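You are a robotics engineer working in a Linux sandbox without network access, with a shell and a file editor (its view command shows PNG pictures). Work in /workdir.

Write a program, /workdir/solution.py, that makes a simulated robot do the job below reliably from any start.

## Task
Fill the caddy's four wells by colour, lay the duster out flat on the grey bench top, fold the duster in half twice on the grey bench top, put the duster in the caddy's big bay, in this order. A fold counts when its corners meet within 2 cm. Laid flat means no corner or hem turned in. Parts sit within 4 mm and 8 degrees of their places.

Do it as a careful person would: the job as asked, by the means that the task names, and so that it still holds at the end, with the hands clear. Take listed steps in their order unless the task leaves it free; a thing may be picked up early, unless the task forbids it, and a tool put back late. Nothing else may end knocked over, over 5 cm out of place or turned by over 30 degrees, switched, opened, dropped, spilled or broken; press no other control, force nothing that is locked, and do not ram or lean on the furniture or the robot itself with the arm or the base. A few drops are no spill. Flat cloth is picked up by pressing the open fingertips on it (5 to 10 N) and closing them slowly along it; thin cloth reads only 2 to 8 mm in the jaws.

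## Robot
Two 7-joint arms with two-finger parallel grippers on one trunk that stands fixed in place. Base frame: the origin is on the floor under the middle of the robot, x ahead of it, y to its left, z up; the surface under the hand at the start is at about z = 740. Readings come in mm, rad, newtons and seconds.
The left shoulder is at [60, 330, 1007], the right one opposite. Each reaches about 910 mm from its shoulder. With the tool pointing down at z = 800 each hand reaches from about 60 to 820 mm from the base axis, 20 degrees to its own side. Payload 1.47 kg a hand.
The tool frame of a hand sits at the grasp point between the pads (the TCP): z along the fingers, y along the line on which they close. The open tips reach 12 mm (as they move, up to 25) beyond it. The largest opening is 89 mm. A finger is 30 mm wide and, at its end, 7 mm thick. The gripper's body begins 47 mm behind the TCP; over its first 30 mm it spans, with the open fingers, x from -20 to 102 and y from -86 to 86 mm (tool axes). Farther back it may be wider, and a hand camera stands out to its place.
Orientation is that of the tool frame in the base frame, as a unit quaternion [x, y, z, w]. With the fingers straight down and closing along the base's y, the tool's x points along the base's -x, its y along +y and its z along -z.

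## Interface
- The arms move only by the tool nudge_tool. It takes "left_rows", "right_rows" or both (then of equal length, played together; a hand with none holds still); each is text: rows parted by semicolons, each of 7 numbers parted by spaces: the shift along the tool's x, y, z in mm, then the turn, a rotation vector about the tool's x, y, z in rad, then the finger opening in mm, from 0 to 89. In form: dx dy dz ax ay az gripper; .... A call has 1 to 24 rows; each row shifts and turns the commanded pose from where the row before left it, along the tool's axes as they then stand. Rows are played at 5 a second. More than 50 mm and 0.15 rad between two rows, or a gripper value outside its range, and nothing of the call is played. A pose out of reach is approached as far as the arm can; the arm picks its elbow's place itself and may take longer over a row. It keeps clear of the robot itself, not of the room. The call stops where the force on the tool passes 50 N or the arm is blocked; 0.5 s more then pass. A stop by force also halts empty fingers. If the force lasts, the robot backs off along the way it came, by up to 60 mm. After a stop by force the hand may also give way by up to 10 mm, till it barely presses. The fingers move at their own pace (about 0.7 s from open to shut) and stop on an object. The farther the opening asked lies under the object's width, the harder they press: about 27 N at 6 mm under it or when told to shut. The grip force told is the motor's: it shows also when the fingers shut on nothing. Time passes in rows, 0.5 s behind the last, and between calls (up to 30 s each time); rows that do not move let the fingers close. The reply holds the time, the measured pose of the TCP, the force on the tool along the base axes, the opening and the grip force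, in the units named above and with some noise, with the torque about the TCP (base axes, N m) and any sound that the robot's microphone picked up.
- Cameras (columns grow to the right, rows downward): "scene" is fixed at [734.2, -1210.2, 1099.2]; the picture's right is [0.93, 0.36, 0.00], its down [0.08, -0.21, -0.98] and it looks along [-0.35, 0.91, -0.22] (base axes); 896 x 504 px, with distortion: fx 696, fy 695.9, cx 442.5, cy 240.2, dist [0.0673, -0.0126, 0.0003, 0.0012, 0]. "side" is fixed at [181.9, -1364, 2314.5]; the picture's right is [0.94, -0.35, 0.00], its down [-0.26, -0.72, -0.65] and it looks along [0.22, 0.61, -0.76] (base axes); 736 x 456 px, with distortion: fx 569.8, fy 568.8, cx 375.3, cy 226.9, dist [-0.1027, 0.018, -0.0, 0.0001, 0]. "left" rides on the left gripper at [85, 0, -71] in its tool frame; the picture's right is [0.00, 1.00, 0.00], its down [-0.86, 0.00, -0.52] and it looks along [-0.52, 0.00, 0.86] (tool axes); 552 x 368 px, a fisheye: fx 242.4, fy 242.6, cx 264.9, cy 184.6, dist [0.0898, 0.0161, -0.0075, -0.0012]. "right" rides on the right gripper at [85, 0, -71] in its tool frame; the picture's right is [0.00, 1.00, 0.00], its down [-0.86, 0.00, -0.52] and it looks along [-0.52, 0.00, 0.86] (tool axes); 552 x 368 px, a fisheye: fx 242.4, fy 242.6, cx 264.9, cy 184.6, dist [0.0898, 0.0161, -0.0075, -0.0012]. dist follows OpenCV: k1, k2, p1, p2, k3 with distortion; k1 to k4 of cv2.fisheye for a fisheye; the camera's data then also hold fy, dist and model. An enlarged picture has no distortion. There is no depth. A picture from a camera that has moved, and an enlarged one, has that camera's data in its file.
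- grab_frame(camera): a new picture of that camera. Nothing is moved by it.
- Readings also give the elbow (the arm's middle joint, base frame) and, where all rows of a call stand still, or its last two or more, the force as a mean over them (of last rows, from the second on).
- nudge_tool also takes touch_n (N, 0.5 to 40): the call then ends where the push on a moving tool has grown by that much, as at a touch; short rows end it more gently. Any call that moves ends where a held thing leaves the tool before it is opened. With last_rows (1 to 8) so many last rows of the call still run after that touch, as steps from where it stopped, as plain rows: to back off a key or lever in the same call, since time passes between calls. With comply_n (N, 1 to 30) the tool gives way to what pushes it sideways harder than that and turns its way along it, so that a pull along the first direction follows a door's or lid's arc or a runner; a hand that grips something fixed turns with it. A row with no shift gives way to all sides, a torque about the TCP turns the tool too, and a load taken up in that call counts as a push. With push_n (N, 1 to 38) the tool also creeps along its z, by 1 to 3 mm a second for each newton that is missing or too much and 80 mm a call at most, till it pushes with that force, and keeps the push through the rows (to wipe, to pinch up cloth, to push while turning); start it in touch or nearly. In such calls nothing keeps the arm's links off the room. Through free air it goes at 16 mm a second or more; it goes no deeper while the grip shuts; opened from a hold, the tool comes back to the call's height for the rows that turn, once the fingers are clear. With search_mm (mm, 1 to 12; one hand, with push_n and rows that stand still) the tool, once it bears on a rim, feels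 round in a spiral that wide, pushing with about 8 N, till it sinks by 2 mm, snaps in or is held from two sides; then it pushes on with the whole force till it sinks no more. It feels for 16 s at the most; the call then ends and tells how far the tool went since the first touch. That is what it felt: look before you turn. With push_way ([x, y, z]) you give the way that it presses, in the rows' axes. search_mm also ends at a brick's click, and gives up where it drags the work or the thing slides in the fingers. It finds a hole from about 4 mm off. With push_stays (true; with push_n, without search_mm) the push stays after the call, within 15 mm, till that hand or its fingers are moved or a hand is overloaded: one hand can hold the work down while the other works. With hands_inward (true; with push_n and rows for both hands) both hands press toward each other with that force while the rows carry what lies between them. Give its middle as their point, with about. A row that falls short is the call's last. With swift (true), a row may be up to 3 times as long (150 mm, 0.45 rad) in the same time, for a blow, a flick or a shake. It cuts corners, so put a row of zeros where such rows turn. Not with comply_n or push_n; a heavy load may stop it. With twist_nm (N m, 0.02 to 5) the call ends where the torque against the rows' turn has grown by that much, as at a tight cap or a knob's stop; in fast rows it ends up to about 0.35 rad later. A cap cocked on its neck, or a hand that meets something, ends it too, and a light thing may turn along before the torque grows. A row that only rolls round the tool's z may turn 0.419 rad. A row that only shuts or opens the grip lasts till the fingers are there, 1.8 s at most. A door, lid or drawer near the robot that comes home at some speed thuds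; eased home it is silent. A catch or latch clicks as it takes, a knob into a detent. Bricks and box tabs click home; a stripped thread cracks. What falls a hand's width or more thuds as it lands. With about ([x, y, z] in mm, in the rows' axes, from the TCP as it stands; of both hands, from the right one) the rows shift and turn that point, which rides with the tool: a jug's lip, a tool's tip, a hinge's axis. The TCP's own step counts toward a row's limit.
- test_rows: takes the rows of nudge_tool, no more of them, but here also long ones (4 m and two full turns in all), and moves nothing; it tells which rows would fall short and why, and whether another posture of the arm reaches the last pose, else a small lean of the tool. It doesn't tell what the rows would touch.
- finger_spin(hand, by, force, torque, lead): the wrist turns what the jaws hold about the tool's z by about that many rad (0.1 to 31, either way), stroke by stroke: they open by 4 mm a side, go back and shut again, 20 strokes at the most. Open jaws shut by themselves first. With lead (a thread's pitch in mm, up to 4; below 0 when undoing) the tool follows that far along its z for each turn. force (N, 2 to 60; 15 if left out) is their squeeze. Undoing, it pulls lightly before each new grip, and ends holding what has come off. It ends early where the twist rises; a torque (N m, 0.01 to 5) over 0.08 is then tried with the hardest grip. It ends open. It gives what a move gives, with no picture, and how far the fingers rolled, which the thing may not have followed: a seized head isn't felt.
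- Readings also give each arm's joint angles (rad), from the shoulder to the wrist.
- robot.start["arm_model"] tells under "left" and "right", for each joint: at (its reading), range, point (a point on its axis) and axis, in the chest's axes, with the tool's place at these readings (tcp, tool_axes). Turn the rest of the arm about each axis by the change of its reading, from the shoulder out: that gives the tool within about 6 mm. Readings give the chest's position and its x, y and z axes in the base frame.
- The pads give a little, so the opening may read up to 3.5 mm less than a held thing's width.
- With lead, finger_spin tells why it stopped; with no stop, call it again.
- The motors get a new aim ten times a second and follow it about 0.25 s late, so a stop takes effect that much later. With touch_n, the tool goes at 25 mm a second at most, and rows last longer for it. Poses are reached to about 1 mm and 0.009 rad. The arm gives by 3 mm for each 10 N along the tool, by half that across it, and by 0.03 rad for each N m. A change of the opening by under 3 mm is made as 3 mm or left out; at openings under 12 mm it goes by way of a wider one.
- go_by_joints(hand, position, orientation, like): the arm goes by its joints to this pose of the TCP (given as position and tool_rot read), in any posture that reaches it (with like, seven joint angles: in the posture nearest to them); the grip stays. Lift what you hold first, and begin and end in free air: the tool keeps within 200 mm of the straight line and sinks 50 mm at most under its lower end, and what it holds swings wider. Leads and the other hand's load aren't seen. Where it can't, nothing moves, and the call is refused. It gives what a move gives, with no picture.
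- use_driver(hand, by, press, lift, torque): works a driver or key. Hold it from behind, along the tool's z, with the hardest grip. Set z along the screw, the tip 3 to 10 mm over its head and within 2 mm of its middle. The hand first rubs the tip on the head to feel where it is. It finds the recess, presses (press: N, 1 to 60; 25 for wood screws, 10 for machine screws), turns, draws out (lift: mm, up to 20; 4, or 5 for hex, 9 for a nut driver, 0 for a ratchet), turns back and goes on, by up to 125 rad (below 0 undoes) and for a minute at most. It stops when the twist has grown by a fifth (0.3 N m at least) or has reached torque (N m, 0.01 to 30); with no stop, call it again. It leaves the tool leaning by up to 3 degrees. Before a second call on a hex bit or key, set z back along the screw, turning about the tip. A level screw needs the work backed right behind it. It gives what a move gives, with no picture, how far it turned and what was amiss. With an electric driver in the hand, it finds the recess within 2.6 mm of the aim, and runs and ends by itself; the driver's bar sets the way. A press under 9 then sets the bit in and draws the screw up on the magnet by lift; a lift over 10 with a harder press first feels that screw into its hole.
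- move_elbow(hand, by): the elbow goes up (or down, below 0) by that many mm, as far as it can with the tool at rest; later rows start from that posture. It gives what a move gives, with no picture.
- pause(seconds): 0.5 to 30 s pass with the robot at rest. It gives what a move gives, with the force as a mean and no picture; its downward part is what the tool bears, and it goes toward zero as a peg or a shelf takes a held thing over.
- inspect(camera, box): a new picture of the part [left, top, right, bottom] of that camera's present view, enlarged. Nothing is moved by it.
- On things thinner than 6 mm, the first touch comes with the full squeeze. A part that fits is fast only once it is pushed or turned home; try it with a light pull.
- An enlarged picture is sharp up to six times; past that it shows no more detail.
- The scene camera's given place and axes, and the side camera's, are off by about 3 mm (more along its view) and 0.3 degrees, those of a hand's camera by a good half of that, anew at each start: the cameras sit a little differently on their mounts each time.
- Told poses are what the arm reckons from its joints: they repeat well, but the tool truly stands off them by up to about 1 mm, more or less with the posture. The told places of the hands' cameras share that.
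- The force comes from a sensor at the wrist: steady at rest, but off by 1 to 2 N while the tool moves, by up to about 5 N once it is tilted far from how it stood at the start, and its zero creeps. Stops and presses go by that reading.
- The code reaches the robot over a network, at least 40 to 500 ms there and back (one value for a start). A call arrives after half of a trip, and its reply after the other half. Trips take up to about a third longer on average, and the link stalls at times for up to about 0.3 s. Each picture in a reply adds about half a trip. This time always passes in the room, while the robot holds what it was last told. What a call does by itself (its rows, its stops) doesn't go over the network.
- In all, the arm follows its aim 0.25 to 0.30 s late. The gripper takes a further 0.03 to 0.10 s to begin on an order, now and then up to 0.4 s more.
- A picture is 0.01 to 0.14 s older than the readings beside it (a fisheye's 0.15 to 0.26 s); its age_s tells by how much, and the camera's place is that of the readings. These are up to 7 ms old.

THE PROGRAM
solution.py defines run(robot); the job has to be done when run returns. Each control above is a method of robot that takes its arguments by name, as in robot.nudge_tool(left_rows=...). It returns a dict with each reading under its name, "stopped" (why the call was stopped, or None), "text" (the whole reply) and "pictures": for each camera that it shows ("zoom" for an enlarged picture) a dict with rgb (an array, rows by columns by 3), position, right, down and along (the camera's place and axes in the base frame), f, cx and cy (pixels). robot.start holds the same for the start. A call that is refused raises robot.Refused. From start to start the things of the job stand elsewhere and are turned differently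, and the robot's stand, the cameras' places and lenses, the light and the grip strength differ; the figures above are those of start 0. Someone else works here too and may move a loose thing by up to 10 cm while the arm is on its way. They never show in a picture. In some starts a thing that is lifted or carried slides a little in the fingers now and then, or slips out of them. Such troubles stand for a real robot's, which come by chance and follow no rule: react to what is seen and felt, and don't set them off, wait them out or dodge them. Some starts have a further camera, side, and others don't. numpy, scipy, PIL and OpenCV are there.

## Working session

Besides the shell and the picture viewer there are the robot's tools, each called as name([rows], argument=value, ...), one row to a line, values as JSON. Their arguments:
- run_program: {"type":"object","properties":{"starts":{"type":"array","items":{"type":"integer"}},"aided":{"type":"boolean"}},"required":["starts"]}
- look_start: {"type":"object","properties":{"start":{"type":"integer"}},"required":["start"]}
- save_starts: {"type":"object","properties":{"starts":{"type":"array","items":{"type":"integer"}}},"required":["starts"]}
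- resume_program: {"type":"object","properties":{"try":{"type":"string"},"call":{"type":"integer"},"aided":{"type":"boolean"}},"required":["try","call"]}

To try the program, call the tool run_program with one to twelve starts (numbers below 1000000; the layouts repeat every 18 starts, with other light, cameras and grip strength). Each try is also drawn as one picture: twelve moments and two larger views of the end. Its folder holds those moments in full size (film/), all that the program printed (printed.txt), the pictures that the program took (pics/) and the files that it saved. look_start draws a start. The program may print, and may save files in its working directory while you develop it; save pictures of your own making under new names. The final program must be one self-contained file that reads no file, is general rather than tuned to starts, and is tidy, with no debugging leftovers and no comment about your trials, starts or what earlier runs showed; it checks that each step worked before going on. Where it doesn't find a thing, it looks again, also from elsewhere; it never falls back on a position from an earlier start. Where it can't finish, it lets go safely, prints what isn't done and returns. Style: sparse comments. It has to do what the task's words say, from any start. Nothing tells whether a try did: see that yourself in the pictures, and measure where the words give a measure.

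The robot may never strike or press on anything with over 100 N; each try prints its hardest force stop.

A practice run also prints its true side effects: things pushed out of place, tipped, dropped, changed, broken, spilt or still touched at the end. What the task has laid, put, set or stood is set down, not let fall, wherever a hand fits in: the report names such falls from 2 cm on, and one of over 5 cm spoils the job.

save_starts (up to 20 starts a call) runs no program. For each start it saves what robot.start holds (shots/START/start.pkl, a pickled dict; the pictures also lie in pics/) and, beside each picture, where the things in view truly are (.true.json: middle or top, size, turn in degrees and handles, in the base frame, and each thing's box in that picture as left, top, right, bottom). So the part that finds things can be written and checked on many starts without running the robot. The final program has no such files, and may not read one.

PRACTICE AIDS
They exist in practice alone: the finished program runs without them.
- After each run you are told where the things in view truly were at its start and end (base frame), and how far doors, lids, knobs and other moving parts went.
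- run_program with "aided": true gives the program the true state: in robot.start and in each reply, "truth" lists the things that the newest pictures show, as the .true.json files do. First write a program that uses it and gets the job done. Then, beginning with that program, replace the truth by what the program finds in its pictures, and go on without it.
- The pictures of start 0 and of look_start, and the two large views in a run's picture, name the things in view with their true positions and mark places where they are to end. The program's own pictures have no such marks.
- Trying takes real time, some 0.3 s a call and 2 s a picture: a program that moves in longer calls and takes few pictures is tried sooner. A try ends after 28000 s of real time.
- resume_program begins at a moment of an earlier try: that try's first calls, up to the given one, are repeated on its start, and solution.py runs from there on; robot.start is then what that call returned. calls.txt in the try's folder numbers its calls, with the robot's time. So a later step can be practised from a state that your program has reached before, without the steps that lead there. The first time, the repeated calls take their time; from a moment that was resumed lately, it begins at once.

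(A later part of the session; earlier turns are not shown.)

```bash
cd /workdir/dev; wc -l *.py; cat mk.sh; cat a_core.py
```

```text
   370 a_core.py
   218 b_see.py
   134 base.py
   512 c_wells.py
    25 corn.py
   147 d_outline.py
   131 dbg.py
    23 e1.py
     9 e2.py
    19 e3.py
   571 e_cloth.py
    37 ex.py
    50 kin.py
    16 lint.py
    12 m1.py
    25 m2.py
    33 m3.py
    11 m4.py
    19 m5.py
    11 m6.py
    18 mont.py
   403 old_e_cloth13.py
     7 pk.py
    22 rows.py
    31 t1.py
    22 t10.py
    28 t11.py
    28 t12.py
    15 t2.py
     8 t3.py
    21 t4.py
    17 t5.py
    21 t6.py
     8 t7.py
    42 t8.py
    25 t9.py
    15 t_kin.py
    14 util.py
    21 wsum.py
    20 x0.py
    61 x1.py
    29 x2.py
  3249 total
#!/bin/bash
cd /workdir/dev; cat "$@" > /workdir/solution.py; python3 -m py_compile /workdir/solution.py && date
"""Fills the caddy's wells by colour, lays the duster out, folds it twice and puts it in the big bay."""
import itertools
import math

import cv2
import numpy as np
from scipy import ndimage, optimize
from scipy.spatial.transform import Rotation as Rot

HANDS = ('left', 'right')
SIDE = {'left': 1, 'right': -1}
BENCH = 740.0
UP = np.array([0.0, 0.0, 1.0])
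FINGERTIP = np.array([0.0, 0.0, 26.0])


class GiveUp(Exception):
    pass


# ---------------------------------------------------------------- geometry

def vec(*a):
    return np.array(a, float)


def at(xy, height):
    return vec(xy[0], xy[1], BENCH + height)


def norm(v):
    return float(np.linalg.norm(v))


def unit(v):
    return np.asarray(v, float) / (norm(v) + 1e-12)


def way(deg):
    return vec(math.cos(math.radians(deg)), math.sin(math.radians(deg)))


def heading(v):
    return math.degrees(math.atan2(v[1], v[0]))


def wrap(deg, near=0.0, period=360.0):
    return (deg - near + period / 2) % period - period / 2 + near


def perp(v):
    return vec(-v[1], v[0])


def turn(axis, deg):
    return cv2.Rodrigues(unit(axis) * math.radians(deg))[0]


def rotvec(R):
    return Rot.from_matrix(R).as_rotvec()


def tool(yaw, lean=0.0, toward=None):
    """Fingers down with the camera side at the heading yaw, then leant so that they point toward a heading."""
    d = way(yaw if toward is None else toward)
    return turn(vec(d[1], -d[0], 0), lean) @ turn(UP, yaw) @ np.diag([1.0, -1.0, -1.0])


def onto(a, b):
    """The shortest turn that takes one direction onto another."""
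    return turn(np.cross(a, b), math.degrees(math.atan2(norm(np.cross(a, b)), a @ b)))


def yaw_of(R):
    return heading(onto(R[:, 2], -UP) @ R[:, 0])


class Chain:
    """Kinematics of one arm, from the robot's own arm model."""

    def __init__(self, model, chest, axes):
        A = np.array(axes, float).T
        self.at = np.array(model['at'])
        self.lo, self.hi = np.array(model['range']).T
        self.points = np.array(model['point']) @ A.T + chest
        self.axes = np.array([unit(a) for a in np.array(model['axis']) @ A.T])
        self.tcp = A @ model['tcp'] + chest
        self.R = Rot.from_matrix(A @ np.array(model['tool_axes']).T).as_matrix()
        self.K = [np.cross(np.eye(3), a) for a in self.axes]
        self.shoulder = self.points[0]
        self.span = self.longest()

    def forward(self, q):
        M, t = np.eye(3), np.zeros(3)
        P, W = np.empty((7, 3)), np.empty((7, 3))
        for i, d in enumerate(q - self.at):
            P[i], W[i] = M @ self.points[i] + t, M @ self.axes[i]
            M = M @ (np.eye(3) + math.sin(d) * self.K[i] + (1 - math.cos(d)) * self.K[i] @ self.K[i])
            t = P[i] - M @ self.points[i]
        return M @ self.tcp + t, M @ self.R, P, W

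    def longest(self):
        P = self.points
        back = self.R.T @ (P[5] - self.tcp)
        self.wrist_back, self.wrist_side = -back[2], norm(back[:2])
        return norm(P[3] - P[0]) + norm(P[5] - P[3])

    def spare(self, p, R):
        """How many mm of reach the arm has left at this pose."""
        d = p - self.wrist_back * R[:, 2] - self.shoulder
        along = d @ R[:, 2]
        return self.span - math.hypot(along, norm(d - along * R[:, 2]) - self.wrist_side)

    def solve(self, p, R):
        """Joint angles with the elbow up, or None."""
        q = vec(heading(p - self.shoulder) * math.pi / 180 * np.sign(self.axes[0][2]), 0.3, 0, 2.0, 0, 0.6, 0)
        lo, hi = self.lo + 0.1, self.hi - 0.1
        weights = vec(1, 1, 0.2, 1, 0.5, 1, 1)
        for _ in range(120):
            c, C, P, W = self.forward(q)
            e = np.r_[p - c, 250 * rotvec(R @ C.T)]
            if norm(e) < 0.5:
                return q
            J = np.vstack([np.cross(W, c - P).T, 250 * W.T]) * weights
            dq = weights * (J.T @ np.linalg.solve(J @ J.T + 40 * np.eye(6), e * min(1, 90 / norm(e))))
            q = np.clip(q + dq * min(1, 0.3 / (np.abs(dq).max() + 1e-9)), lo, hi)
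        return None

    def bones(self, p, R):
        """Points along the forearm, the wrist and the gripper's body at a pose."""
        q = self.solve(p, R)
        if q is None:
            return None
        P = self.forward(q)[2]
        line = [P[3], P[4], P[5], p - self.wrist_back * R[:, 2], p - 70 * R[:, 2]]
        return np.vstack([np.linspace(a, b, 8) for a, b in zip(line, line[1:])] + [p + R @ (55, 0, -75)])


# ---------------------------------------------------------------- pictures

def project(cam, P):
    P = np.asarray(P, float) - cam['position']
    x, y, z = P @ cam['right'], P @ cam['down'], P @ cam['along']
    if cam.get('model') == 'fisheye':
        r = np.hypot(x, y) + 1e-9
        t = np.arctan2(r, z)
        k = cam['dist']
        s = np.minimum(t, 1.5)
        s = t * (1 + s * s * (k[0] + s * s * (k[1] + s * s * (k[2] + s * s * k[3])))) / r
    else:
        s = 1 / np.maximum(z, 1e-3)
    return np.stack([cam['f'] * x * s + cam['cx'], cam.get('fy', cam['f']) * y * s + cam['cy']], -1)


def rays(cam, uv):
    uv = np.asarray(uv, float)
    x, y = (uv[..., 0] - cam['cx']) / cam['f'], (uv[..., 1] - cam['cy']) / cam.get('fy', cam['f'])
    z = np.ones_like(x)
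    if cam.get('model') == 'fisheye':
        r = np.hypot(x, y) + 1e-9
        t = np.linspace(0, 1.5, 300)
        k = cam['dist']
        t = np.interp(r, t * (1 + t * t * (k[0] + t * t * (k[1] + t * t * (k[2] + t * t * k[3])))), t)
        x, y, z = x * np.sin(t) / r, y * np.sin(t) / r, np.cos(t)
    return x[..., None] * cam['right'] + y[..., None] * cam['down'] + z[..., None] * cam['along']


def on_level(cam, uv, height):
    d = rays(cam, uv)
    reach = (BENCH + height - cam['position'][2]) / np.minimum(d[..., 2], -1e-3)
    return (cam['position'] + d * reach[..., None])[..., :2]


class Plan:
    """A level grid over the bench: rows run along x, columns along y."""

    def __init__(self, middle, half, cell, height):
        half = np.broadcast_to(half, 2)
        self.origin, self.cell = np.asarray(middle[:2], float) - half, cell
        self.shape = tuple(int(2 * h / cell) + 1 for h in half)
        self.xy = self.origin + cell * np.stack(np.indices(self.shape), -1)
        self.points = np.dstack([self.xy, np.full(self.shape, BENCH + height)])

    def take(self, cam, image):
        uv = project(cam, self.points).astype(np.float32)
        return cv2.remap(image.astype(np.float32), uv[..., 0], uv[..., 1], cv2.INTER_LINEAR)

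    def read(self, image, xy):
        ij = (np.asarray(xy, float) - self.origin) / self.cell
        return ndimage.map_coordinates(image.astype(np.float32), np.moveaxis(ij, -1, 0), order=1)


HUES = {'red': (-16, 9, 0.42), 'orange': (8, 29, 0.48), 'yellow': (41, 64, 0.45), 'green': (100, 165, 0.15),
        'blue': (186, 211, 0.36), 'navy': (211, 240, 0.3)}


def grey_of(pic):
    """The colour that the bench's grey has in a wide picture."""
    px = pic['rgb'].reshape(-1, 3).astype(float)
    px = px[(px.min(1) > 0.8 * px.max(1)) & (px.max(1) > 70)]
    level = px.sum(1)
    return np.median(px[level >= np.percentile(level, 40)], 0)


def sort_colours(pic, grey):
    rgb = cv2.GaussianBlur(pic['rgb'].astype(np.float32), (0, 0), 0.6) / grey.astype(np.float32)
    hue, sat, val = cv2.split(cv2.cvtColor(rgb, cv2.COLOR_RGB2HSV))
    hue = np.where(hue > 300, hue - 360, hue)
    pic['masks'] = {name: (hue >= a) & (hue < b) & (sat > s) & (val > 0.14) for name, (a, b, s) in HUES.items()}
    pic['masks']['dark'] = (val < 0.48) & (sat < 0.33) & ~pic['masks']['green']
    pic['masks']['pale'] = (val > 0.48) & (sat < 0.16)
    pic['hsv'] = hue, sat, val
    return pic


# ---------------------------------------------------------------- the robot

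class Rig:
    """Motion and pictures in base coordinates."""

    def __init__(self, robot):
        self.robot = robot
        start = self.now = robot.start
        self.chain = {h: Chain(start['arm_model'][h], np.array(start['chest position']), start['chest axes'])
                      for h in HANDS}
        self.opening = {h: 89.0 for h in HANDS}
        self.grey, self.mount, self.first = {}, {}, {}
        for h in HANDS:
            pic = dict(start['pictures'][h])
            p, R = self.pose(h)
            self.grey[h] = grey_of(pic)
            self.mount[h] = [R.T @ (pic['position'] - p)] + [R.T @ pic[k] for k in ('right', 'down', 'along')]
            self.first[h] = sort_colours(pic, self.grey[h])

    def pose(self, h):
        return np.array(self.now[h + '_position'], float), Rot.from_quat(self.now[h + '_tool_rot']).as_matrix()

    def width(self, h):
        return self.now[h + '_width']

    def force(self, h):
        return np.array(self.now.get(h + '_mean force', self.now[h + '_contact_force']), float)

    def nudge(self, paths, **options):
        """Plays rows of (place, axes, opening) for each hand. Returns why it stopped, if it did."""
        count = len(next(iter(paths.values())))
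        last = {h: self.pose(h) for h in paths}
        for first in range(0, count, 24):
            rows = {}
            for h, path in paths.items():
                text = []
                for p, R, opening in path[first:first + 24]:
                    shift, spin = last[h][1].T @ (p - last[h][0]), rotvec(last[h][1].T @ R)
                    text.append('%.2f %.2f %.2f %.4f %.4f %.4f %.1f' % (*shift, *spin, opening))
                    last[h], self.opening[h] = (p, R), opening
                rows[h + '_rows'] = ';'.join(text)
            self.now = self.robot.nudge_tool(**rows, **options)
            if self.now['stopped']:
                return self.now['stopped']
        return None

    def move(self, legs, step=40.0, rest=1, **options):
        """Straight legs for one hand or both. A leg ends at (place, axes, opening); None keeps a value."""
        legs = {h: v if isinstance(v, list) else [v] for h, v in legs.items()}
        here = {h: (*self.pose(h), self.opening[h]) for h in legs}
        paths = {h: [] for h in legs}
        for k in range(len(next(iter(legs.values())))):
            there = {h: tuple(old if new is None else new for new, old in itertools.zip_longest(legs[h][k], here[h]))
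                     for h in legs}
            spin = {h: rotvec(here[h][1].T @ there[h][1]) for h in legs}
            n = max(math.ceil(max(norm(there[h][0] - here[h][0]) / step, norm(spin[h]) / 0.14, 1)) for h in legs)
            for h in legs:
                paths[h] += [(here[h][0] + (there[h][0] - here[h][0]) * i / n,
                              here[h][1] @ cv2.Rodrigues(spin[h] * i / n)[0], there[h][2]) for i in range(1, n + 1)]
            here = there
        return self.nudge({h: paths[h] + [here[h]] * rest for h in legs}, **options)

    def trim(self, h, p, R, within=0.35):
        for _ in range(3):
            q, Q = self.pose(h)
            if norm(q - p) < within and norm(rotvec(Q.T @ R)) < 0.005:
                break
            self.move({h: (p, R)})

    def set_fingers(self, **openings):
        return self.nudge({h: [(*self.pose(h), w)] * 2 for h, w in openings.items()})

    def swing(self, h, p, R):
        """Goes through free air into an elbow-up posture."""
        q = self.chain[h].solve(p, R)
        like = {} if q is None else {'like': q.tolist()}
        try:
            self.now = self.robot.go_by_joints(hand=h, position=p.tolist(),
                                               orientation=Rot.from_matrix(R).as_quat().tolist(), **like)
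        except self.robot.Refused:
            return False
        return True

    def straighten(self, *hands):
        """Brings a free arm whose elbow has wandered back into the elbow-up posture."""
        for h in hands:
            p, R = self.pose(h)
            q = self.chain[h].solve(p, R)
            if q is not None and norm(self.chain[h].forward(q)[2][3] - self.now[h + '_elbow']) > 110:
                log('straighten', h, self.now[h + '_elbow'], self.chain[h].forward(q)[2][3], self.now[h + '_joint angles'])
                self.swing(h, p, R)

    def raise_elbows(self):
        for h in HANDS:
            if self.now[h + '_elbow'][2] < self.chain[h].shoulder[2] + 90:
                before = self.now[h + '_elbow']
                self.now = self.robot.move_elbow(hand=h, by=150)
                log('elbow', h, before, self.now[h + '_elbow'])

    @staticmethod
    def parked(h):
        return at((400, SIDE[h] * 400), 330), tool(0, 18), 89

    def make_way(self, h):
        """Parks the other hand."""
        other = HANDS[h == 'left']
        p, R, _ = self.parked(other)
        if norm(self.pose(other)[0] - p) > 30:
            self.move({other: (p, R)}, step=48)

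    def within_reach(self, h, p, R):
        """The place, drawn toward the shoulder as far as the arm needs."""
        chain = self.chain[h]
        while chain.spare(p, R) < 20:
            p = p + 10 * unit(chain.shoulder - p) * (1, 1, 0)
        return p

    def fingertips(self, h, xy, height, yaw, lean=0.0, toward=None):
        """The pose with the closed fingertips at this place, leant outward as far as the reach needs."""
        chain = self.chain[h]
        d = unit(xy - chain.shoulder[:2])
        if abs(d @ way(yaw)) > 0.8:
            d = way(yaw) * np.sign(d @ way(yaw))
        for more in range(0, 60, 2):
            R = turn(vec(d[1], -d[0], 0), more) @ tool(yaw, lean, toward)
            p = at(xy, height + 14 * abs(R[2, 0]) + 8 * abs(R[2, 1])) - R @ FINGERTIP
            if chain.spare(p, R) > 17:
                break
        return p, R

    def camera(self, h):
        p, R = self.pose(h)
        place, right, down, along = self.mount[h]
        return dict(self.first[h], position=p + R @ place, right=R @ right, down=R @ down, along=R @ along)

    def over(self, h, xy, height, R):
        """Where the tool has to be for its camera to stand over a place."""
        return at(xy - (R @ self.mount[h][0])[:2], height)

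    def picture(self, h):
        return sort_colours(dict(self.robot.grab_frame(camera=h)['pictures'][h]), self.grey[h])

    def close_up(self, h, points):
        """An enlarged picture that takes in these points."""
        cam = self.camera(h)
        size = np.array(cam['rgb'].shape[1::-1])
        uv = project(cam, np.reshape(points, (-1, 3)))
        lo = np.clip(uv.min(0), 0, size - 40)
        hi = np.clip(uv.max(0), lo + 40, size)
        reply = self.robot.inspect(camera=h, box=[int(v) for v in (*lo, *hi)])
        return sort_colours(dict(reply['pictures']['zoom']), self.grey[h])


def disc(xy, radius, *heights):
    return np.array([at(xy + radius * way(a), z) for z in heights for a in range(0, 360, 30)])
```

```bash
cd /workdir/dev; cat e_cloth.py | head -520
```

```text
# ---------------------------------------------------------------- holding the duster

PINCH, MOVES, ROUNDS = 36, 14, 3
NEARBY = np.array(sorted(itertools.product(range(-54, 55, 2), repeat=2), key=norm), float)


class Hold:
    """Where and how a hand pinches. sweep is how far the hand moves while its fingers close."""

    def __init__(self, hand, xy, yaw, lean, opening, cost):
        self.hand, self.xy, self.yaw, self.lean, self.opening, self.cost = hand, xy, yaw, lean, opening, cost
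        self.sweep = vec(0, 0)


class Hands:
    """Pinching, carrying and laying cloth with one hand or both."""

    def __init__(self, rig, bench):
        self.rig, self.bench = rig, bench
        self.holds = []

    def options(self, h, spot, closing, opening, slack=0, spin=0.0):
        """Holds that close along about this direction. spot gives the place for a direction; spin is a turn to come."""
        chain, found = self.rig.chain[h], []
        for off in range(-slack, slack + 1, 15):
            xy = spot(way(heading(closing) + off))
            if xy is None:
                continue
            outward = heading(xy - chain.shoulder[:2])
            for flip in (90, -90):
                yaw = wrap(heading(closing) + off + flip, outward)
                twist = max(abs(yaw - outward), abs(yaw + spin - outward))
                for lean in range(0, 37 * (twist < 140), 3):
                    R = tool(yaw, lean, yaw + 180 * (abs(yaw - outward) > 90))
                    p = at(xy, 14 * abs(R[2, 0])) - R @ FINGERTIP
                    if chain.spare(p, R) > 18 and self.bench.room(p + gripper_points(opening) @ R.T) > 6:
                        cost = 0.015 * lean + 0.012 * abs(off) + 0.002 * max(0, twist - 90)
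                        found.append(Hold(h, xy, yaw, lean * (1 if abs(yaw - outward) <= 90 else -1), opening, cost))
                        break
        return found

    def choose(self, *options):
        """The cheapest choice of one hold per hand that the arms can take together."""
        choices = [holds for holds in itertools.product(*options)
                   if len(holds) == 1 or norm(holds[0].xy + holds[0].sweep - holds[1].xy - holds[1].sweep) > 145]
        for holds in sorted(choices, key=lambda holds: sum(k.cost for k in holds))[:12]:
            bones = [self.rig.chain[k.hand].bones(*self.rig.fingertips(k.hand, k.xy, 0, k.yaw, k.lean)) for k in holds]
            if all(b is not None for b in bones) and (
                    len(bones) == 1 or np.linalg.norm(bones[0][:, None] - bones[1], axis=2).min() > 155):
                return list(holds)
        return []

    def touch_down(self, holds):
        rig = self.rig
        if len(holds + self.holds) == 1:
            rig.make_way(holds[0].hand)
        low = {k.hand: self.rig.fingertips(k.hand, k.xy, 0, k.yaw, k.lean) for k in holds}
        high = {k.hand: 150 + 60 * (self.bench.from_caddy(k.xy) < 120) for k in holds}
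        if rig.move({k.hand: [(*self.rig.fingertips(k.hand, k.xy, high[k.hand], k.yaw, k.lean), k.opening),
                              (low[k.hand][0] + 20 * UP, low[k.hand][1])] for k in holds}, step=45):
            return False
        for k in holds:
            rig.move({k.hand: (low[k.hand][0] - 12 * UP,)}, step=4, touch_n=3, rest=0)
            log('touch', k.hand, k.xy, k.yaw, k.lean, rig.pose(k.hand)[0][2] - low[k.hand][0][2])
        return True

    def close(self, holds, force=7):
        rig = self.rig
        shares = np.r_[0, 0, np.linspace(0, 1, int(holds[0].opening / 4.2) + 1)[1:], 1, 1]
        paths = {}
        for k in holds:
            p, R = rig.pose(k.hand)
            paths[k.hand] = [(p + np.r_[k.sweep, 0] * s, R, k.opening * (1 - s)) for s in shares]
            k.xy = k.xy + k.sweep
        rig.nudge(paths, push_n=force)
        self.holds += holds
        log('pinched', [rig.width(k.hand) for k in holds])
        return self.all_held()

    def pinch(self, holds):
        return self.touch_down(holds) and self.close(holds)

    def has(self, hold):
        return 0.55 < self.rig.width(hold.hand) < 25

    def all_held(self):
        return all(map(self.has, self.holds))

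    def middle(self):
        return np.mean([k.xy for k in self.holds], 0)

    def carry(self, *stations, step=30.0, rest=1):
        """Takes the holds as one piece through stations of (middle, height[, turn, lean, toward])."""
        legs = {k.hand: [] for k in self.holds}
        for xy, height, *more in stations:
            spin, lean = (more[0], more[1:]) if more else (0, None)
            M, middle = turn(UP, spin)[:2, :2], self.middle()
            for k in self.holds:
                k.xy, k.yaw, k.sweep = xy + M @ (k.xy - middle), k.yaw + spin, M @ k.sweep
                legs[k.hand].append(self.rig.fingertips(k.hand, k.xy, height, k.yaw, *lean or [k.lean]))
        why = self.rig.move(legs, step=step, rest=rest)
        if why or not self.all_held():
            log('carry failed', why and why[:60], [self.rig.width(k.hand) for k in self.holds])
        elif height > 100:
            self.rig.raise_elbows()
        return not why and self.all_held()

    def tauten(self, most):
        """Draws the left hand away from the right till the cloth between them pulls."""
        rig = self.rig
        left, right = sorted(self.holds, key=lambda k: k.hand)
        apart, (p, _) = unit(left.xy - right.xy), rig.pose('left')
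        if most > 4:
            why = rig.move({'left': (p + most * np.r_[apart, 0],)}, step=3.5, touch_n=3, rest=0)
            left.xy = left.xy + ((rig.pose('left')[0] - p)[:2] @ apart - 5 * bool(why)) * apart
            log('taut', norm(rig.pose('left')[0] - p), norm(left.xy - right.xy), bool(why), rig.width('left'), rig.width('right'))
        return self.all_held()

    def let_go(self, iron=False):
        """Opens the fingers. With iron they press on the cloth meanwhile, which spreads the pleat out again."""
        rig, paths = self.rig, {}
        if iron:
            opening = self.holds[0].opening
            shares = np.r_[0, 0, 0, np.linspace(13 / opening, 1.1, int(opening / 6)), 1.1]
            for k in self.holds:
                p, R = rig.pose(k.hand)
                paths[k.hand] = [(p - np.r_[k.sweep, 0] * s, R, k.opening * s) for s in shares]
            rig.nudge(paths, push_n=4)
        else:
            rig.set_fingers(**{k.hand: 20 for k in self.holds})
        self.back_off([k.hand for k in self.holds])
        self.holds = []

    def back_off(self, hands):
        legs = {}
        for h in hands:
            p, R = self.rig.pose(h)
            tips = p + R @ FINGERTIP
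            legs[h] = [(p - 30 * R[:, 2],), self.rig.fingertips(h, tips[:2], max(160, tips[2] - BENCH), heading(R[:, 0]))]
        self.rig.move(legs, rest=0)

    def set_down(self, near):
        """After a failed move: lays down what is still held, and frees the hands."""
        rig = self.rig
        for k in self.holds:
            p, R = rig.pose(k.hand)
            k.xy, k.yaw, k.lean = (p + R @ FINGERTIP)[:2], yaw_of(R), 0
        height = min(rig.pose(k.hand)[0][2] for k in self.holds) - BENCH - FINGERTIP[2]
        if height > 45:
            self.carry((self.middle(), max(height, 420)), (near, 420), (near + (0, 90), 30))
        self.let_go()


class Air:
    """Taking hold of the duster while it hangs from the other hand."""

    def __init__(self, rig, hands, xy):
        self.rig, self.hands, self.top = rig, hands, at(xy, 600)

    @staticmethod
    def pointing(tips, toward, dip, roll=0):
        R = tool(toward, 90 - dip) @ turn(UP, roll)
        return tips - R @ FINGERTIP, R

    def tips(self, h):
        p, R = self.rig.pose(h)
        return p + R @ FINGERTIP

    def hang(self, h):
        return not self.rig.move({h: self.pointing(self.top, -45 * SIDE[h], 40)}, step=35) and self.hands.all_held()

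    def viewpoints(self, h):
        for toward, roll in ((10, -90), (55, -90), (100, 90)):
            toward, roll = -SIDE[h] * toward, -SIDE[h] * roll
            R = tool(toward - 0.25 * roll, 52) @ turn(UP, roll)
            yield at(self.top[:2] - 270 * way(toward), 290) - R @ self.rig.mount[h][0], R

    def survey(self, h):
        """The hanging duster's shape, and its lowest point."""
        pics = []
        for p, R in self.viewpoints(h):
            self.rig.move({h: (p, R, 0)}, step=45, rest=2)
            pics.append(self.rig.picture(h))
            log('view', h, self.rig.now[h + '_elbow'], self.rig.now[h + '_joint angles'])
        shape = carve(self.top, pics)
        if len(shape) < 200:
            return None, None
        tip = shape[shape[:, 2] < shape[:, 2].min() + 7].mean(0)
        show_air(pics, shape, tip)
        return shape, tip

    def take(self, h, tips, toward, dip):
        """Brings the open fingers in from the side and shuts them."""
        rig, (p, R) = self.rig, self.pointing(tips, toward, dip)
        outside = [(p - 130 * R[:, 2], R, 89)]
        if not rig.move({h: outside}, step=45, rest=0) and not rig.move({h: (p, R)}, step=16):
            snap('reach', [Hold(h, 0, 0, 0, 0, 0)], 200, True)
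            rig.set_fingers(**{h: 0})
            hold = Hold(h, tips[:2], toward, 90 - dip, 89, 0)
            log('pinched', [rig.width(h)], tips - self.top, toward, rig.now[h + '_elbow'], rig.now[h + '_joint angles'], truth='duster')
            if self.hands.has(hold):
                self.hands.holds.append(hold)
                return True
            rig.set_fingers(**{h: 89})
        rig.move({h: outside})
        return False

    def take_tip(self):
        for _ in range(2):
            shape, tip = self.survey('right')
            if shape is None:
                break
            neck = shape[abs(shape[:, 2] - tip[2] - 30) < 9]
            neck = neck[np.linalg.norm(neck - tip, axis=1) < 55].mean(0)
            if self.take('right', np.r_[neck[:2] + 20 * way(55), tip[2] + 32], 55, 0):
                return True
        return False

    def hand_over(self):
        """The right hand rises with its corner while the left one sinks and lets go."""
        rig, hands = self.rig, self.hands
        span = min(norm(self.tips('left') - self.tips('right')) - 10, 250)
        low = self.top + span * vec(0, 0.7, -0.7)
        if rig.move({'left': [self.pointing(self.top + span * vec(0, 0.6, -0.5), -45, 50), self.pointing(low, -45, 50)],
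                     'right': [self.pointing(self.top + span * vec(0, -0.3, -0.5), 50, 20), self.pointing(self.top, 45, 45)]},
                    step=35, rest=0) or not hands.all_held():
            return False
        rig.set_fingers(left=50)
        hands.holds = hands.holds[1:]
        rig.move({'left': (rig.pose('left')[0] + (-60, 90, 30),)}, rest=0)
        return hands.all_held()

    def take_side(self):
        """Takes the place that stands out most from the line between the held corner and the lowest one."""
        for _ in range(2):
            shape, tip = self.survey('left')
            if shape is None:
                break
            side = shape[(shape[:, 2] > tip[2] + 50) & (shape[:, 2] < self.top[2] - 215)]
            if len(side) == 0:
                break
            share = (self.top[2] - side[:, 2:]) / (self.top[2] - tip[2])
            out = (side - self.top - share * (tip - self.top))[:, :2]
            toward = min((-10, -100), key=lambda a: (out @ way(a)).min())
            reach = -out @ way(toward)
            edge = side[reach > reach.max() - 5]
            level = np.percentile(edge[:, 2], 10) + 12
            fin = side[(abs(side[:, 2] - level) < 14) & (reach > reach.max() - 16)]
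            spot = fin[:, :2].mean(0)
            spot += way(toward) * ((fin[:, :2] @ way(toward)).min() - spot @ way(toward) + 24)
            log('side', reach.max(), toward, level - tip[2], self.top[2] - tip[2], np.ptp(fin[:, :2] @ perp(way(toward))))
            if self.take('left', np.r_[spot, level], toward, 20):
                return True
        return False

    def level(self):
        """Brings both holds side by side, with the fingers down."""
        rig, hands = self.rig, self.hands
        half = min(norm(self.tips('left') - self.tips('right')) - 10, 280) / 2
        for k in hands.holds:
            k.xy, k.yaw, k.lean = self.top[:2] + (-40, SIDE[k.hand] * half), -90 * SIDE[k.hand], 25
        why = rig.move({k.hand: rig.fingertips(k.hand, k.xy, 360, k.yaw, k.lean) for k in hands.holds}, step=35)
        return not why and hands.all_held()


# ---------------------------------------------------------------- laying out and folding

class Duster:
    def __init__(self, rig, bench):
        self.rig, self.bench, self.hands = rig, bench, Hands(rig, bench)
        self.place = vec(max(bench.front + DUSTER / 2 + 22, 570), max(bench.caddy_side + DUSTER / 2 + 75, 0))
        self.near = self.place
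        self.outline, self.missed, self.pulls = None, [], 0

    def view(self, h, near, others):
        rig = self.rig
        R = tool(0, 18)
        p = rig.over(h, near - (50, 0), 370, R)
        while rig.chain[h].spare(p, R) < 20:
            p[:2] += 10 * unit(rig.chain[h].shoulder[:2] - p[:2])
        rig.move({h: (p, R, 89), **others}, step=48, rest=2)
        rig.straighten(h, *others)
        return find_duster(rig.close_up(h, disc(near, 270, 0)), near, self.bench.level(near))

    def look(self):
        """Finds the whole duster from above."""
        elsewhere = [self.place + d for d in ((0, 300), (0, -300), (100, 0))]
        for _ in range(6):
            h = 'left' if self.near[1] > -80 else 'right'
            other = HANDS[h == 'left']
            self.outline, whole = self.view(h, self.near, {other: self.rig.parked(other)})
            if self.outline is not None:
                self.near = self.outline.middle
                if whole:
                    return self.outline
            elif elsewhere:
                self.near = elsewhere.pop(0)
        raise GiveUp('the duster was not found')

    def spot_by(self, site):
        """Gives, for a closing direction, the place nearest to a site with both fingers on the cloth.
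        Where other layers may lie close behind a flat hem, only half of each finger is on it."""
        o = self.outline
        places = site.xy + NEARBY
        places = places[places[:, 0] > self.bench.front + 20]
        layered = site.clean > 0.45 and o.share < 0.7 and o.plan.read(o.ruffled, [site.xy + 30 * site.inward])[0] > 0.08

        def spot(closing):
            inward = perp(closing) * math.copysign(1, perp(closing) @ site.inward)
            along_hem = max(abs(closing @ site.back), abs(closing @ site.forth)) > 0.94
            across = (-2, 12) if layered and along_hem and self.untried(site) == 1 else (-11, 11)
            feet = [a * (PINCH / 2 + 6) * closing + b * inward for a in (-1, 1) for b in across]
            good = np.all([o.covers(places + f) for f in feet], 0)
            return places[good.argmax()] if good.any() else None
        return spot

    def pair_holds(self, a, b, hem):
        """The cheapest way to take two sites so that the hands can then turn to face the robot."""
        along, plans = unit(b.xy - a.xy), []
        spots = self.spot_by(a), self.spot_by(b)
        for order in (HANDS, HANDS[::-1]):
            spin = wrap(90 - heading(-along * SIDE[order[0]]))
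            if abs(spin) > 112:
                continue
            options = [self.hands.options(h, spot, along, PINCH, 90, spin) for h, spot in zip(order, spots)]
            for holds, inward in zip(options, (along, -along)):
                for k in holds:
                    k.sweep = 16 * (way(k.yaw + 90) @ inward) * way(k.yaw + 90)
            holds = self.hands.choose(*options)
            if holds:
                misses_edge = (hem and order == HANDS) * (1.6 + 2.5 * self.pulls)
                plans.append((sum(k.cost for k in holds) + 0.002 * abs(spin) + misses_edge, holds))
        return min(plans, key=lambda v: v[0], default=(0, None))

    def best_pair(self):
        """Two single-layer places far apart, best the two ends of one hem: (worth, holds, way to the body)."""
        pairs, cornered = [], 0.9 if self.outline.share > 0.85 else 0.4
        for a, b in itertools.permutations([s for s in self.outline.sites() if s.clean > 0.25], 2):
            length, along = norm(b.xy - a.xy), unit(b.xy - a.xy)
            if length < 170:
                continue
            if length < DUSTER + 12 and min(a.forth @ along, -b.back @ along) > 0.955:
                worth, body = 0.8 + 0.005 * (length - 200) + cornered * (a.square + b.square), perp(along)
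            elif along[1] > 0:
                worth, body = 0.6 * min(1, length / 250) * np.clip((a.aside + b.aside) / 110, 0.2, 1), None
            else:
                continue
            pairs.append((worth * math.sqrt(a.clean * b.clean) * min(a.clean, b.clean) ** 0.5, a, b, body))
        best, tried = (0.0, None, None), []
        for worth, a, b, body in sorted(pairs, key=lambda v: -v[0]):
            if worth < best[0] or len(tried) > 9:
                break
            if all(norm(a.xy - p) + norm(b.xy - q) > 35 for p, q in tried):
                tried.append((a.xy, b.xy))
                cost, holds = self.pair_holds(a, b, body is not None)
                worth *= max(0.15, 1 - 0.15 * cost) * self.untried(a) * self.untried(b)
                if holds and worth > best[0]:
                    best = worth, holds, body
        return best

    def untried(self, site):
        return 0.5 ** sum(norm(site.xy - xy) < 45 for xy in self.missed)

    def pinch(self, holds):
        if self.hands.pinch(holds):
            return True
        self.missed += [k.xy for k in holds if not self.hands.has(k)]
        return False

    def lay_pair(self, body):
        """Lifts a hem and lays the duster out from it. body is the way from the hem to the rest."""
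        hands = self.hands
        left, right = sorted(hands.holds, key=lambda k: k.hand)
        here, spin = hands.middle(), wrap(90 - heading(left.xy - right.xy))
        back = vec(np.sign((turn(UP, spin)[:2, :2] @ body)[0]), 0)
        return hands.carry((here + 25 * body, 90), (here + 70 * body, 305), (self.place, 305, spin)) and self.lay(back, 305, 30)

    def lay(self, back, height, slack):
        """Pulls the hanging duster taut and trails it out flat, over the bench's edge if it is to lie on that side."""
        hands = self.hands
        if not hands.tauten(slack):
            return False
        snap('hang2', hands.holds)
        end = self.place - (DUSTER / 2 - 12) * back
        end[1] = max(end[1], self.bench.caddy_side + 85 + norm(hands.holds[0].xy - hands.holds[1].xy) / 2)
        if back[0] < 0:
            edge = vec(self.bench.front, end[1])
            run = [(edge - (35, 0), height), (edge - (35, 0), height - 110), (edge + (90, 0), 90)]
        else:
            run = [(end + 370 * back, height), (end + 360 * back, 258), (end + 260 * back, 225)]
        if not hands.carry(run[0], step=40, rest=2) or not hands.carry(*run[1:], (end + 60 * back, 28), (end, 3), step=24):
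            return False
        hands.let_go(iron=all(k.opening < 89 for k in hands.holds))
        self.near, self.missed = vec(self.place[0], end[1]), []
        self.pulls = self.pulls + 1 if back[0] > 0 else 0
        return True

    def best_tip(self):
        """A hold, by the left hand if it can, at the place that stands out most freely."""
        o, options = self.outline, []
        rated = [((0.3 + 0.6 * s.clean + 0.4 * s.square + 0.3 * s.sharp + 0.006 * norm(s.xy - o.middle)) * self.untried(s), s)
                 for s in o.sites()]
        for (worth, site), h in itertools.product(sorted(rated, key=lambda v: -v[0])[:8], HANDS):
            holds = self.hands.options(h, self.spot_by(site), site.forth, PINCH, 90)
            for k in holds:
                k.cost += 0.02 * norm(k.xy - site.xy) + 0.002 * abs(k.yaw + 45 * SIDE[h])
            options += [(worth - 0.2 * k.cost - 2 * (h == 'right'), k) for k in self.hands.choose(holds)]
        if not options:
            raise GiveUp('the duster is out of reach')
        hold = max(options, key=lambda v: v[0])[1]
        show(self.outline, [hold], 'unfurl')
        return hold

    def unfurl(self):
        """Lets the duster hang, hands it over by its lowest corner, takes its side and lays it out."""
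        hands, hold = self.hands, self.best_tip()
        if not self.pinch([hold]):
            return False
        drift = unit(self.near - hold.xy)
        if not hands.carry((hold.xy + 40 * drift, 200), (hold.xy + 50 * drift, 400), rest=0):
            return False
        air = Air(self.rig, hands, vec(600, max(self.bench.caddy_side + 170, 20)))
        if not air.hang(hold.hand) or hold.hand == 'left' and not (air.take_tip() and air.hand_over()):
            return False
        return air.take_side() and air.level() and self.lay(vec(-1, 0), 345, 130)

    def is_flat(self):
        o = self.outline
        lengths, gaps = o.rectangle()
        creased = o.creases.sum() * o.plan.cell ** 2
        if o.share > 0.8:
            log('flat?', o.share, np.round(lengths), np.round(gaps), creased, truth='duster')
        return o.share > 0.92 and min(lengths) > DUSTER - 17 and max(gaps) < 6.8 and creased < 600

    def lay_flat(self):
        best, stalls = 0.0, 0
        for _ in range(MOVES):
            o = self.look()
            if self.is_flat():
                show(o, [], 'FLAT')
                return True
            stalls = stalls + 1 if o.share < min(best + 0.04, 0.8) else 0
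            best = max(best, o.share)
            worth, holds, body = self.best_pair()
            if worth > 0.31 + 0.3 * stalls and stalls < 3:
                show(o, holds, '%s %.2f' % ('pair' if body is None else 'hem', worth))
                done = self.pinch(holds) and self.lay_pair(body)
            else:
                best, stalls = 0.0, 0
                done = self.unfurl()
            if not done and self.hands.holds:
                self.hands.set_down(self.place)
        show(self.look(), [], 'end')
        return False

    def crease(self, across):
        """The line that halves the duster: its middle, its direction, and its length."""
        lines = self.outline.lines()
        i = max(range(4), key=lambda i: perp(lines[i][1]) @ across)
        (a, da), (b, db), (c, dc), (d, dd) = lines[i:] + lines[:i]
        along = unit(da - dc)
        ends = [m + e * cross(along, (a + c) / 2 - m) / cross(along, e) for m, e in ((d, dd), (b, db))]
        return (ends[0] + ends[1]) / 2, along, norm(ends[1] - ends[0])

    def still_there(self, hold):
        """Compares what the hand's camera sees round the open fingers with the outline."""
        o, pic = self.outline, self.rig.picture(hold.hand)
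        seen, shows = (o.plan.take(pic, m) > 0.5 for m in (pic['masks']['orange'], pic['masks']['pale'] | pic['masks']['navy']))
        near = np.linalg.norm(o.plan.xy - pic['position'][:2], axis=2) < 190
        spare = ndimage.binary_dilation(o.mask, iterations=12), ndimage.binary_erosion(o.mask, iterations=6)
        astray = np.count_nonzero(near & (seen & ~spare[0] | shows & spare[1])) * o.plan.cell ** 2
        log('astray', astray, np.count_nonzero(near & seen & ~spare[0]), np.count_nonzero(near & seen))
        return astray < 900

    def grip(self, holds, force):
        """Pinches the laid-out duster, unless it has been moved meanwhile."""
        hands = self.hands
        if holds and hands.touch_down(holds) and self.still_there(holds[0]):
            return hands.close(holds, force)
        if holds:
            hands.back_off([k.hand for k in holds])
        return False

    def fold(self, holds, force, toward, end):
        """Lifts the duster by its crease, so that the halves hang together, and lays both down the same way."""
        hands = self.hands
        if not self.grip(holds, force):
            return False
        middle = hands.middle()
        spin = wrap(heading(toward) - holds[0].yaw - 90, 0, 180)
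        if not hands.carry((middle, 160), (end - 190 * toward, 160, spin), step=22, rest=2):
            return False
        snap('hang', holds, 130)
        lean = 0, 35, heading(-toward)
        if not hands.carry((end - 150 * toward, 115), (end - 40 * toward, 25, *lean), (end, 4, *lean), step=15):
            return False
        hands.let_go()
        self.near = end - 65 * toward
        return True

    def fold_first(self):
        middle, along, length = self.crease(vec(1, 0))
        along = along * np.sign(along[1])
        holds = self.hands.choose(*[
            self.hands.options(h, lambda _: middle + SIDE[h] * (length / 2 - 20) * along, perp(along), 36) for h in HANDS])
        return self.fold(holds, 7, vec(-1, 0), self.place - (90, 0))

    def fold_second(self):
        middle, along, _ = self.crease(vec(0, 1))
        spot = middle - 7 * perp(along) * np.sign(perp(along)[1])
        holds = self.hands.choose(self.hands.options('left', lambda _: spot, perp(along), 64))
        return self.fold(holds, 9, vec(0, 1), vec(middle[0], self.place[1] + 20))

    def stow(self):
        hands, bay, ahead = self.hands, self.bench.bay, self.bench.ahead
        middle, along, _ = self.crease(vec(0, 1))
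        body = perp(along) * -np.sign(perp(along)[1])
        spin = wrap(heading(ahead) - heading(body))
```

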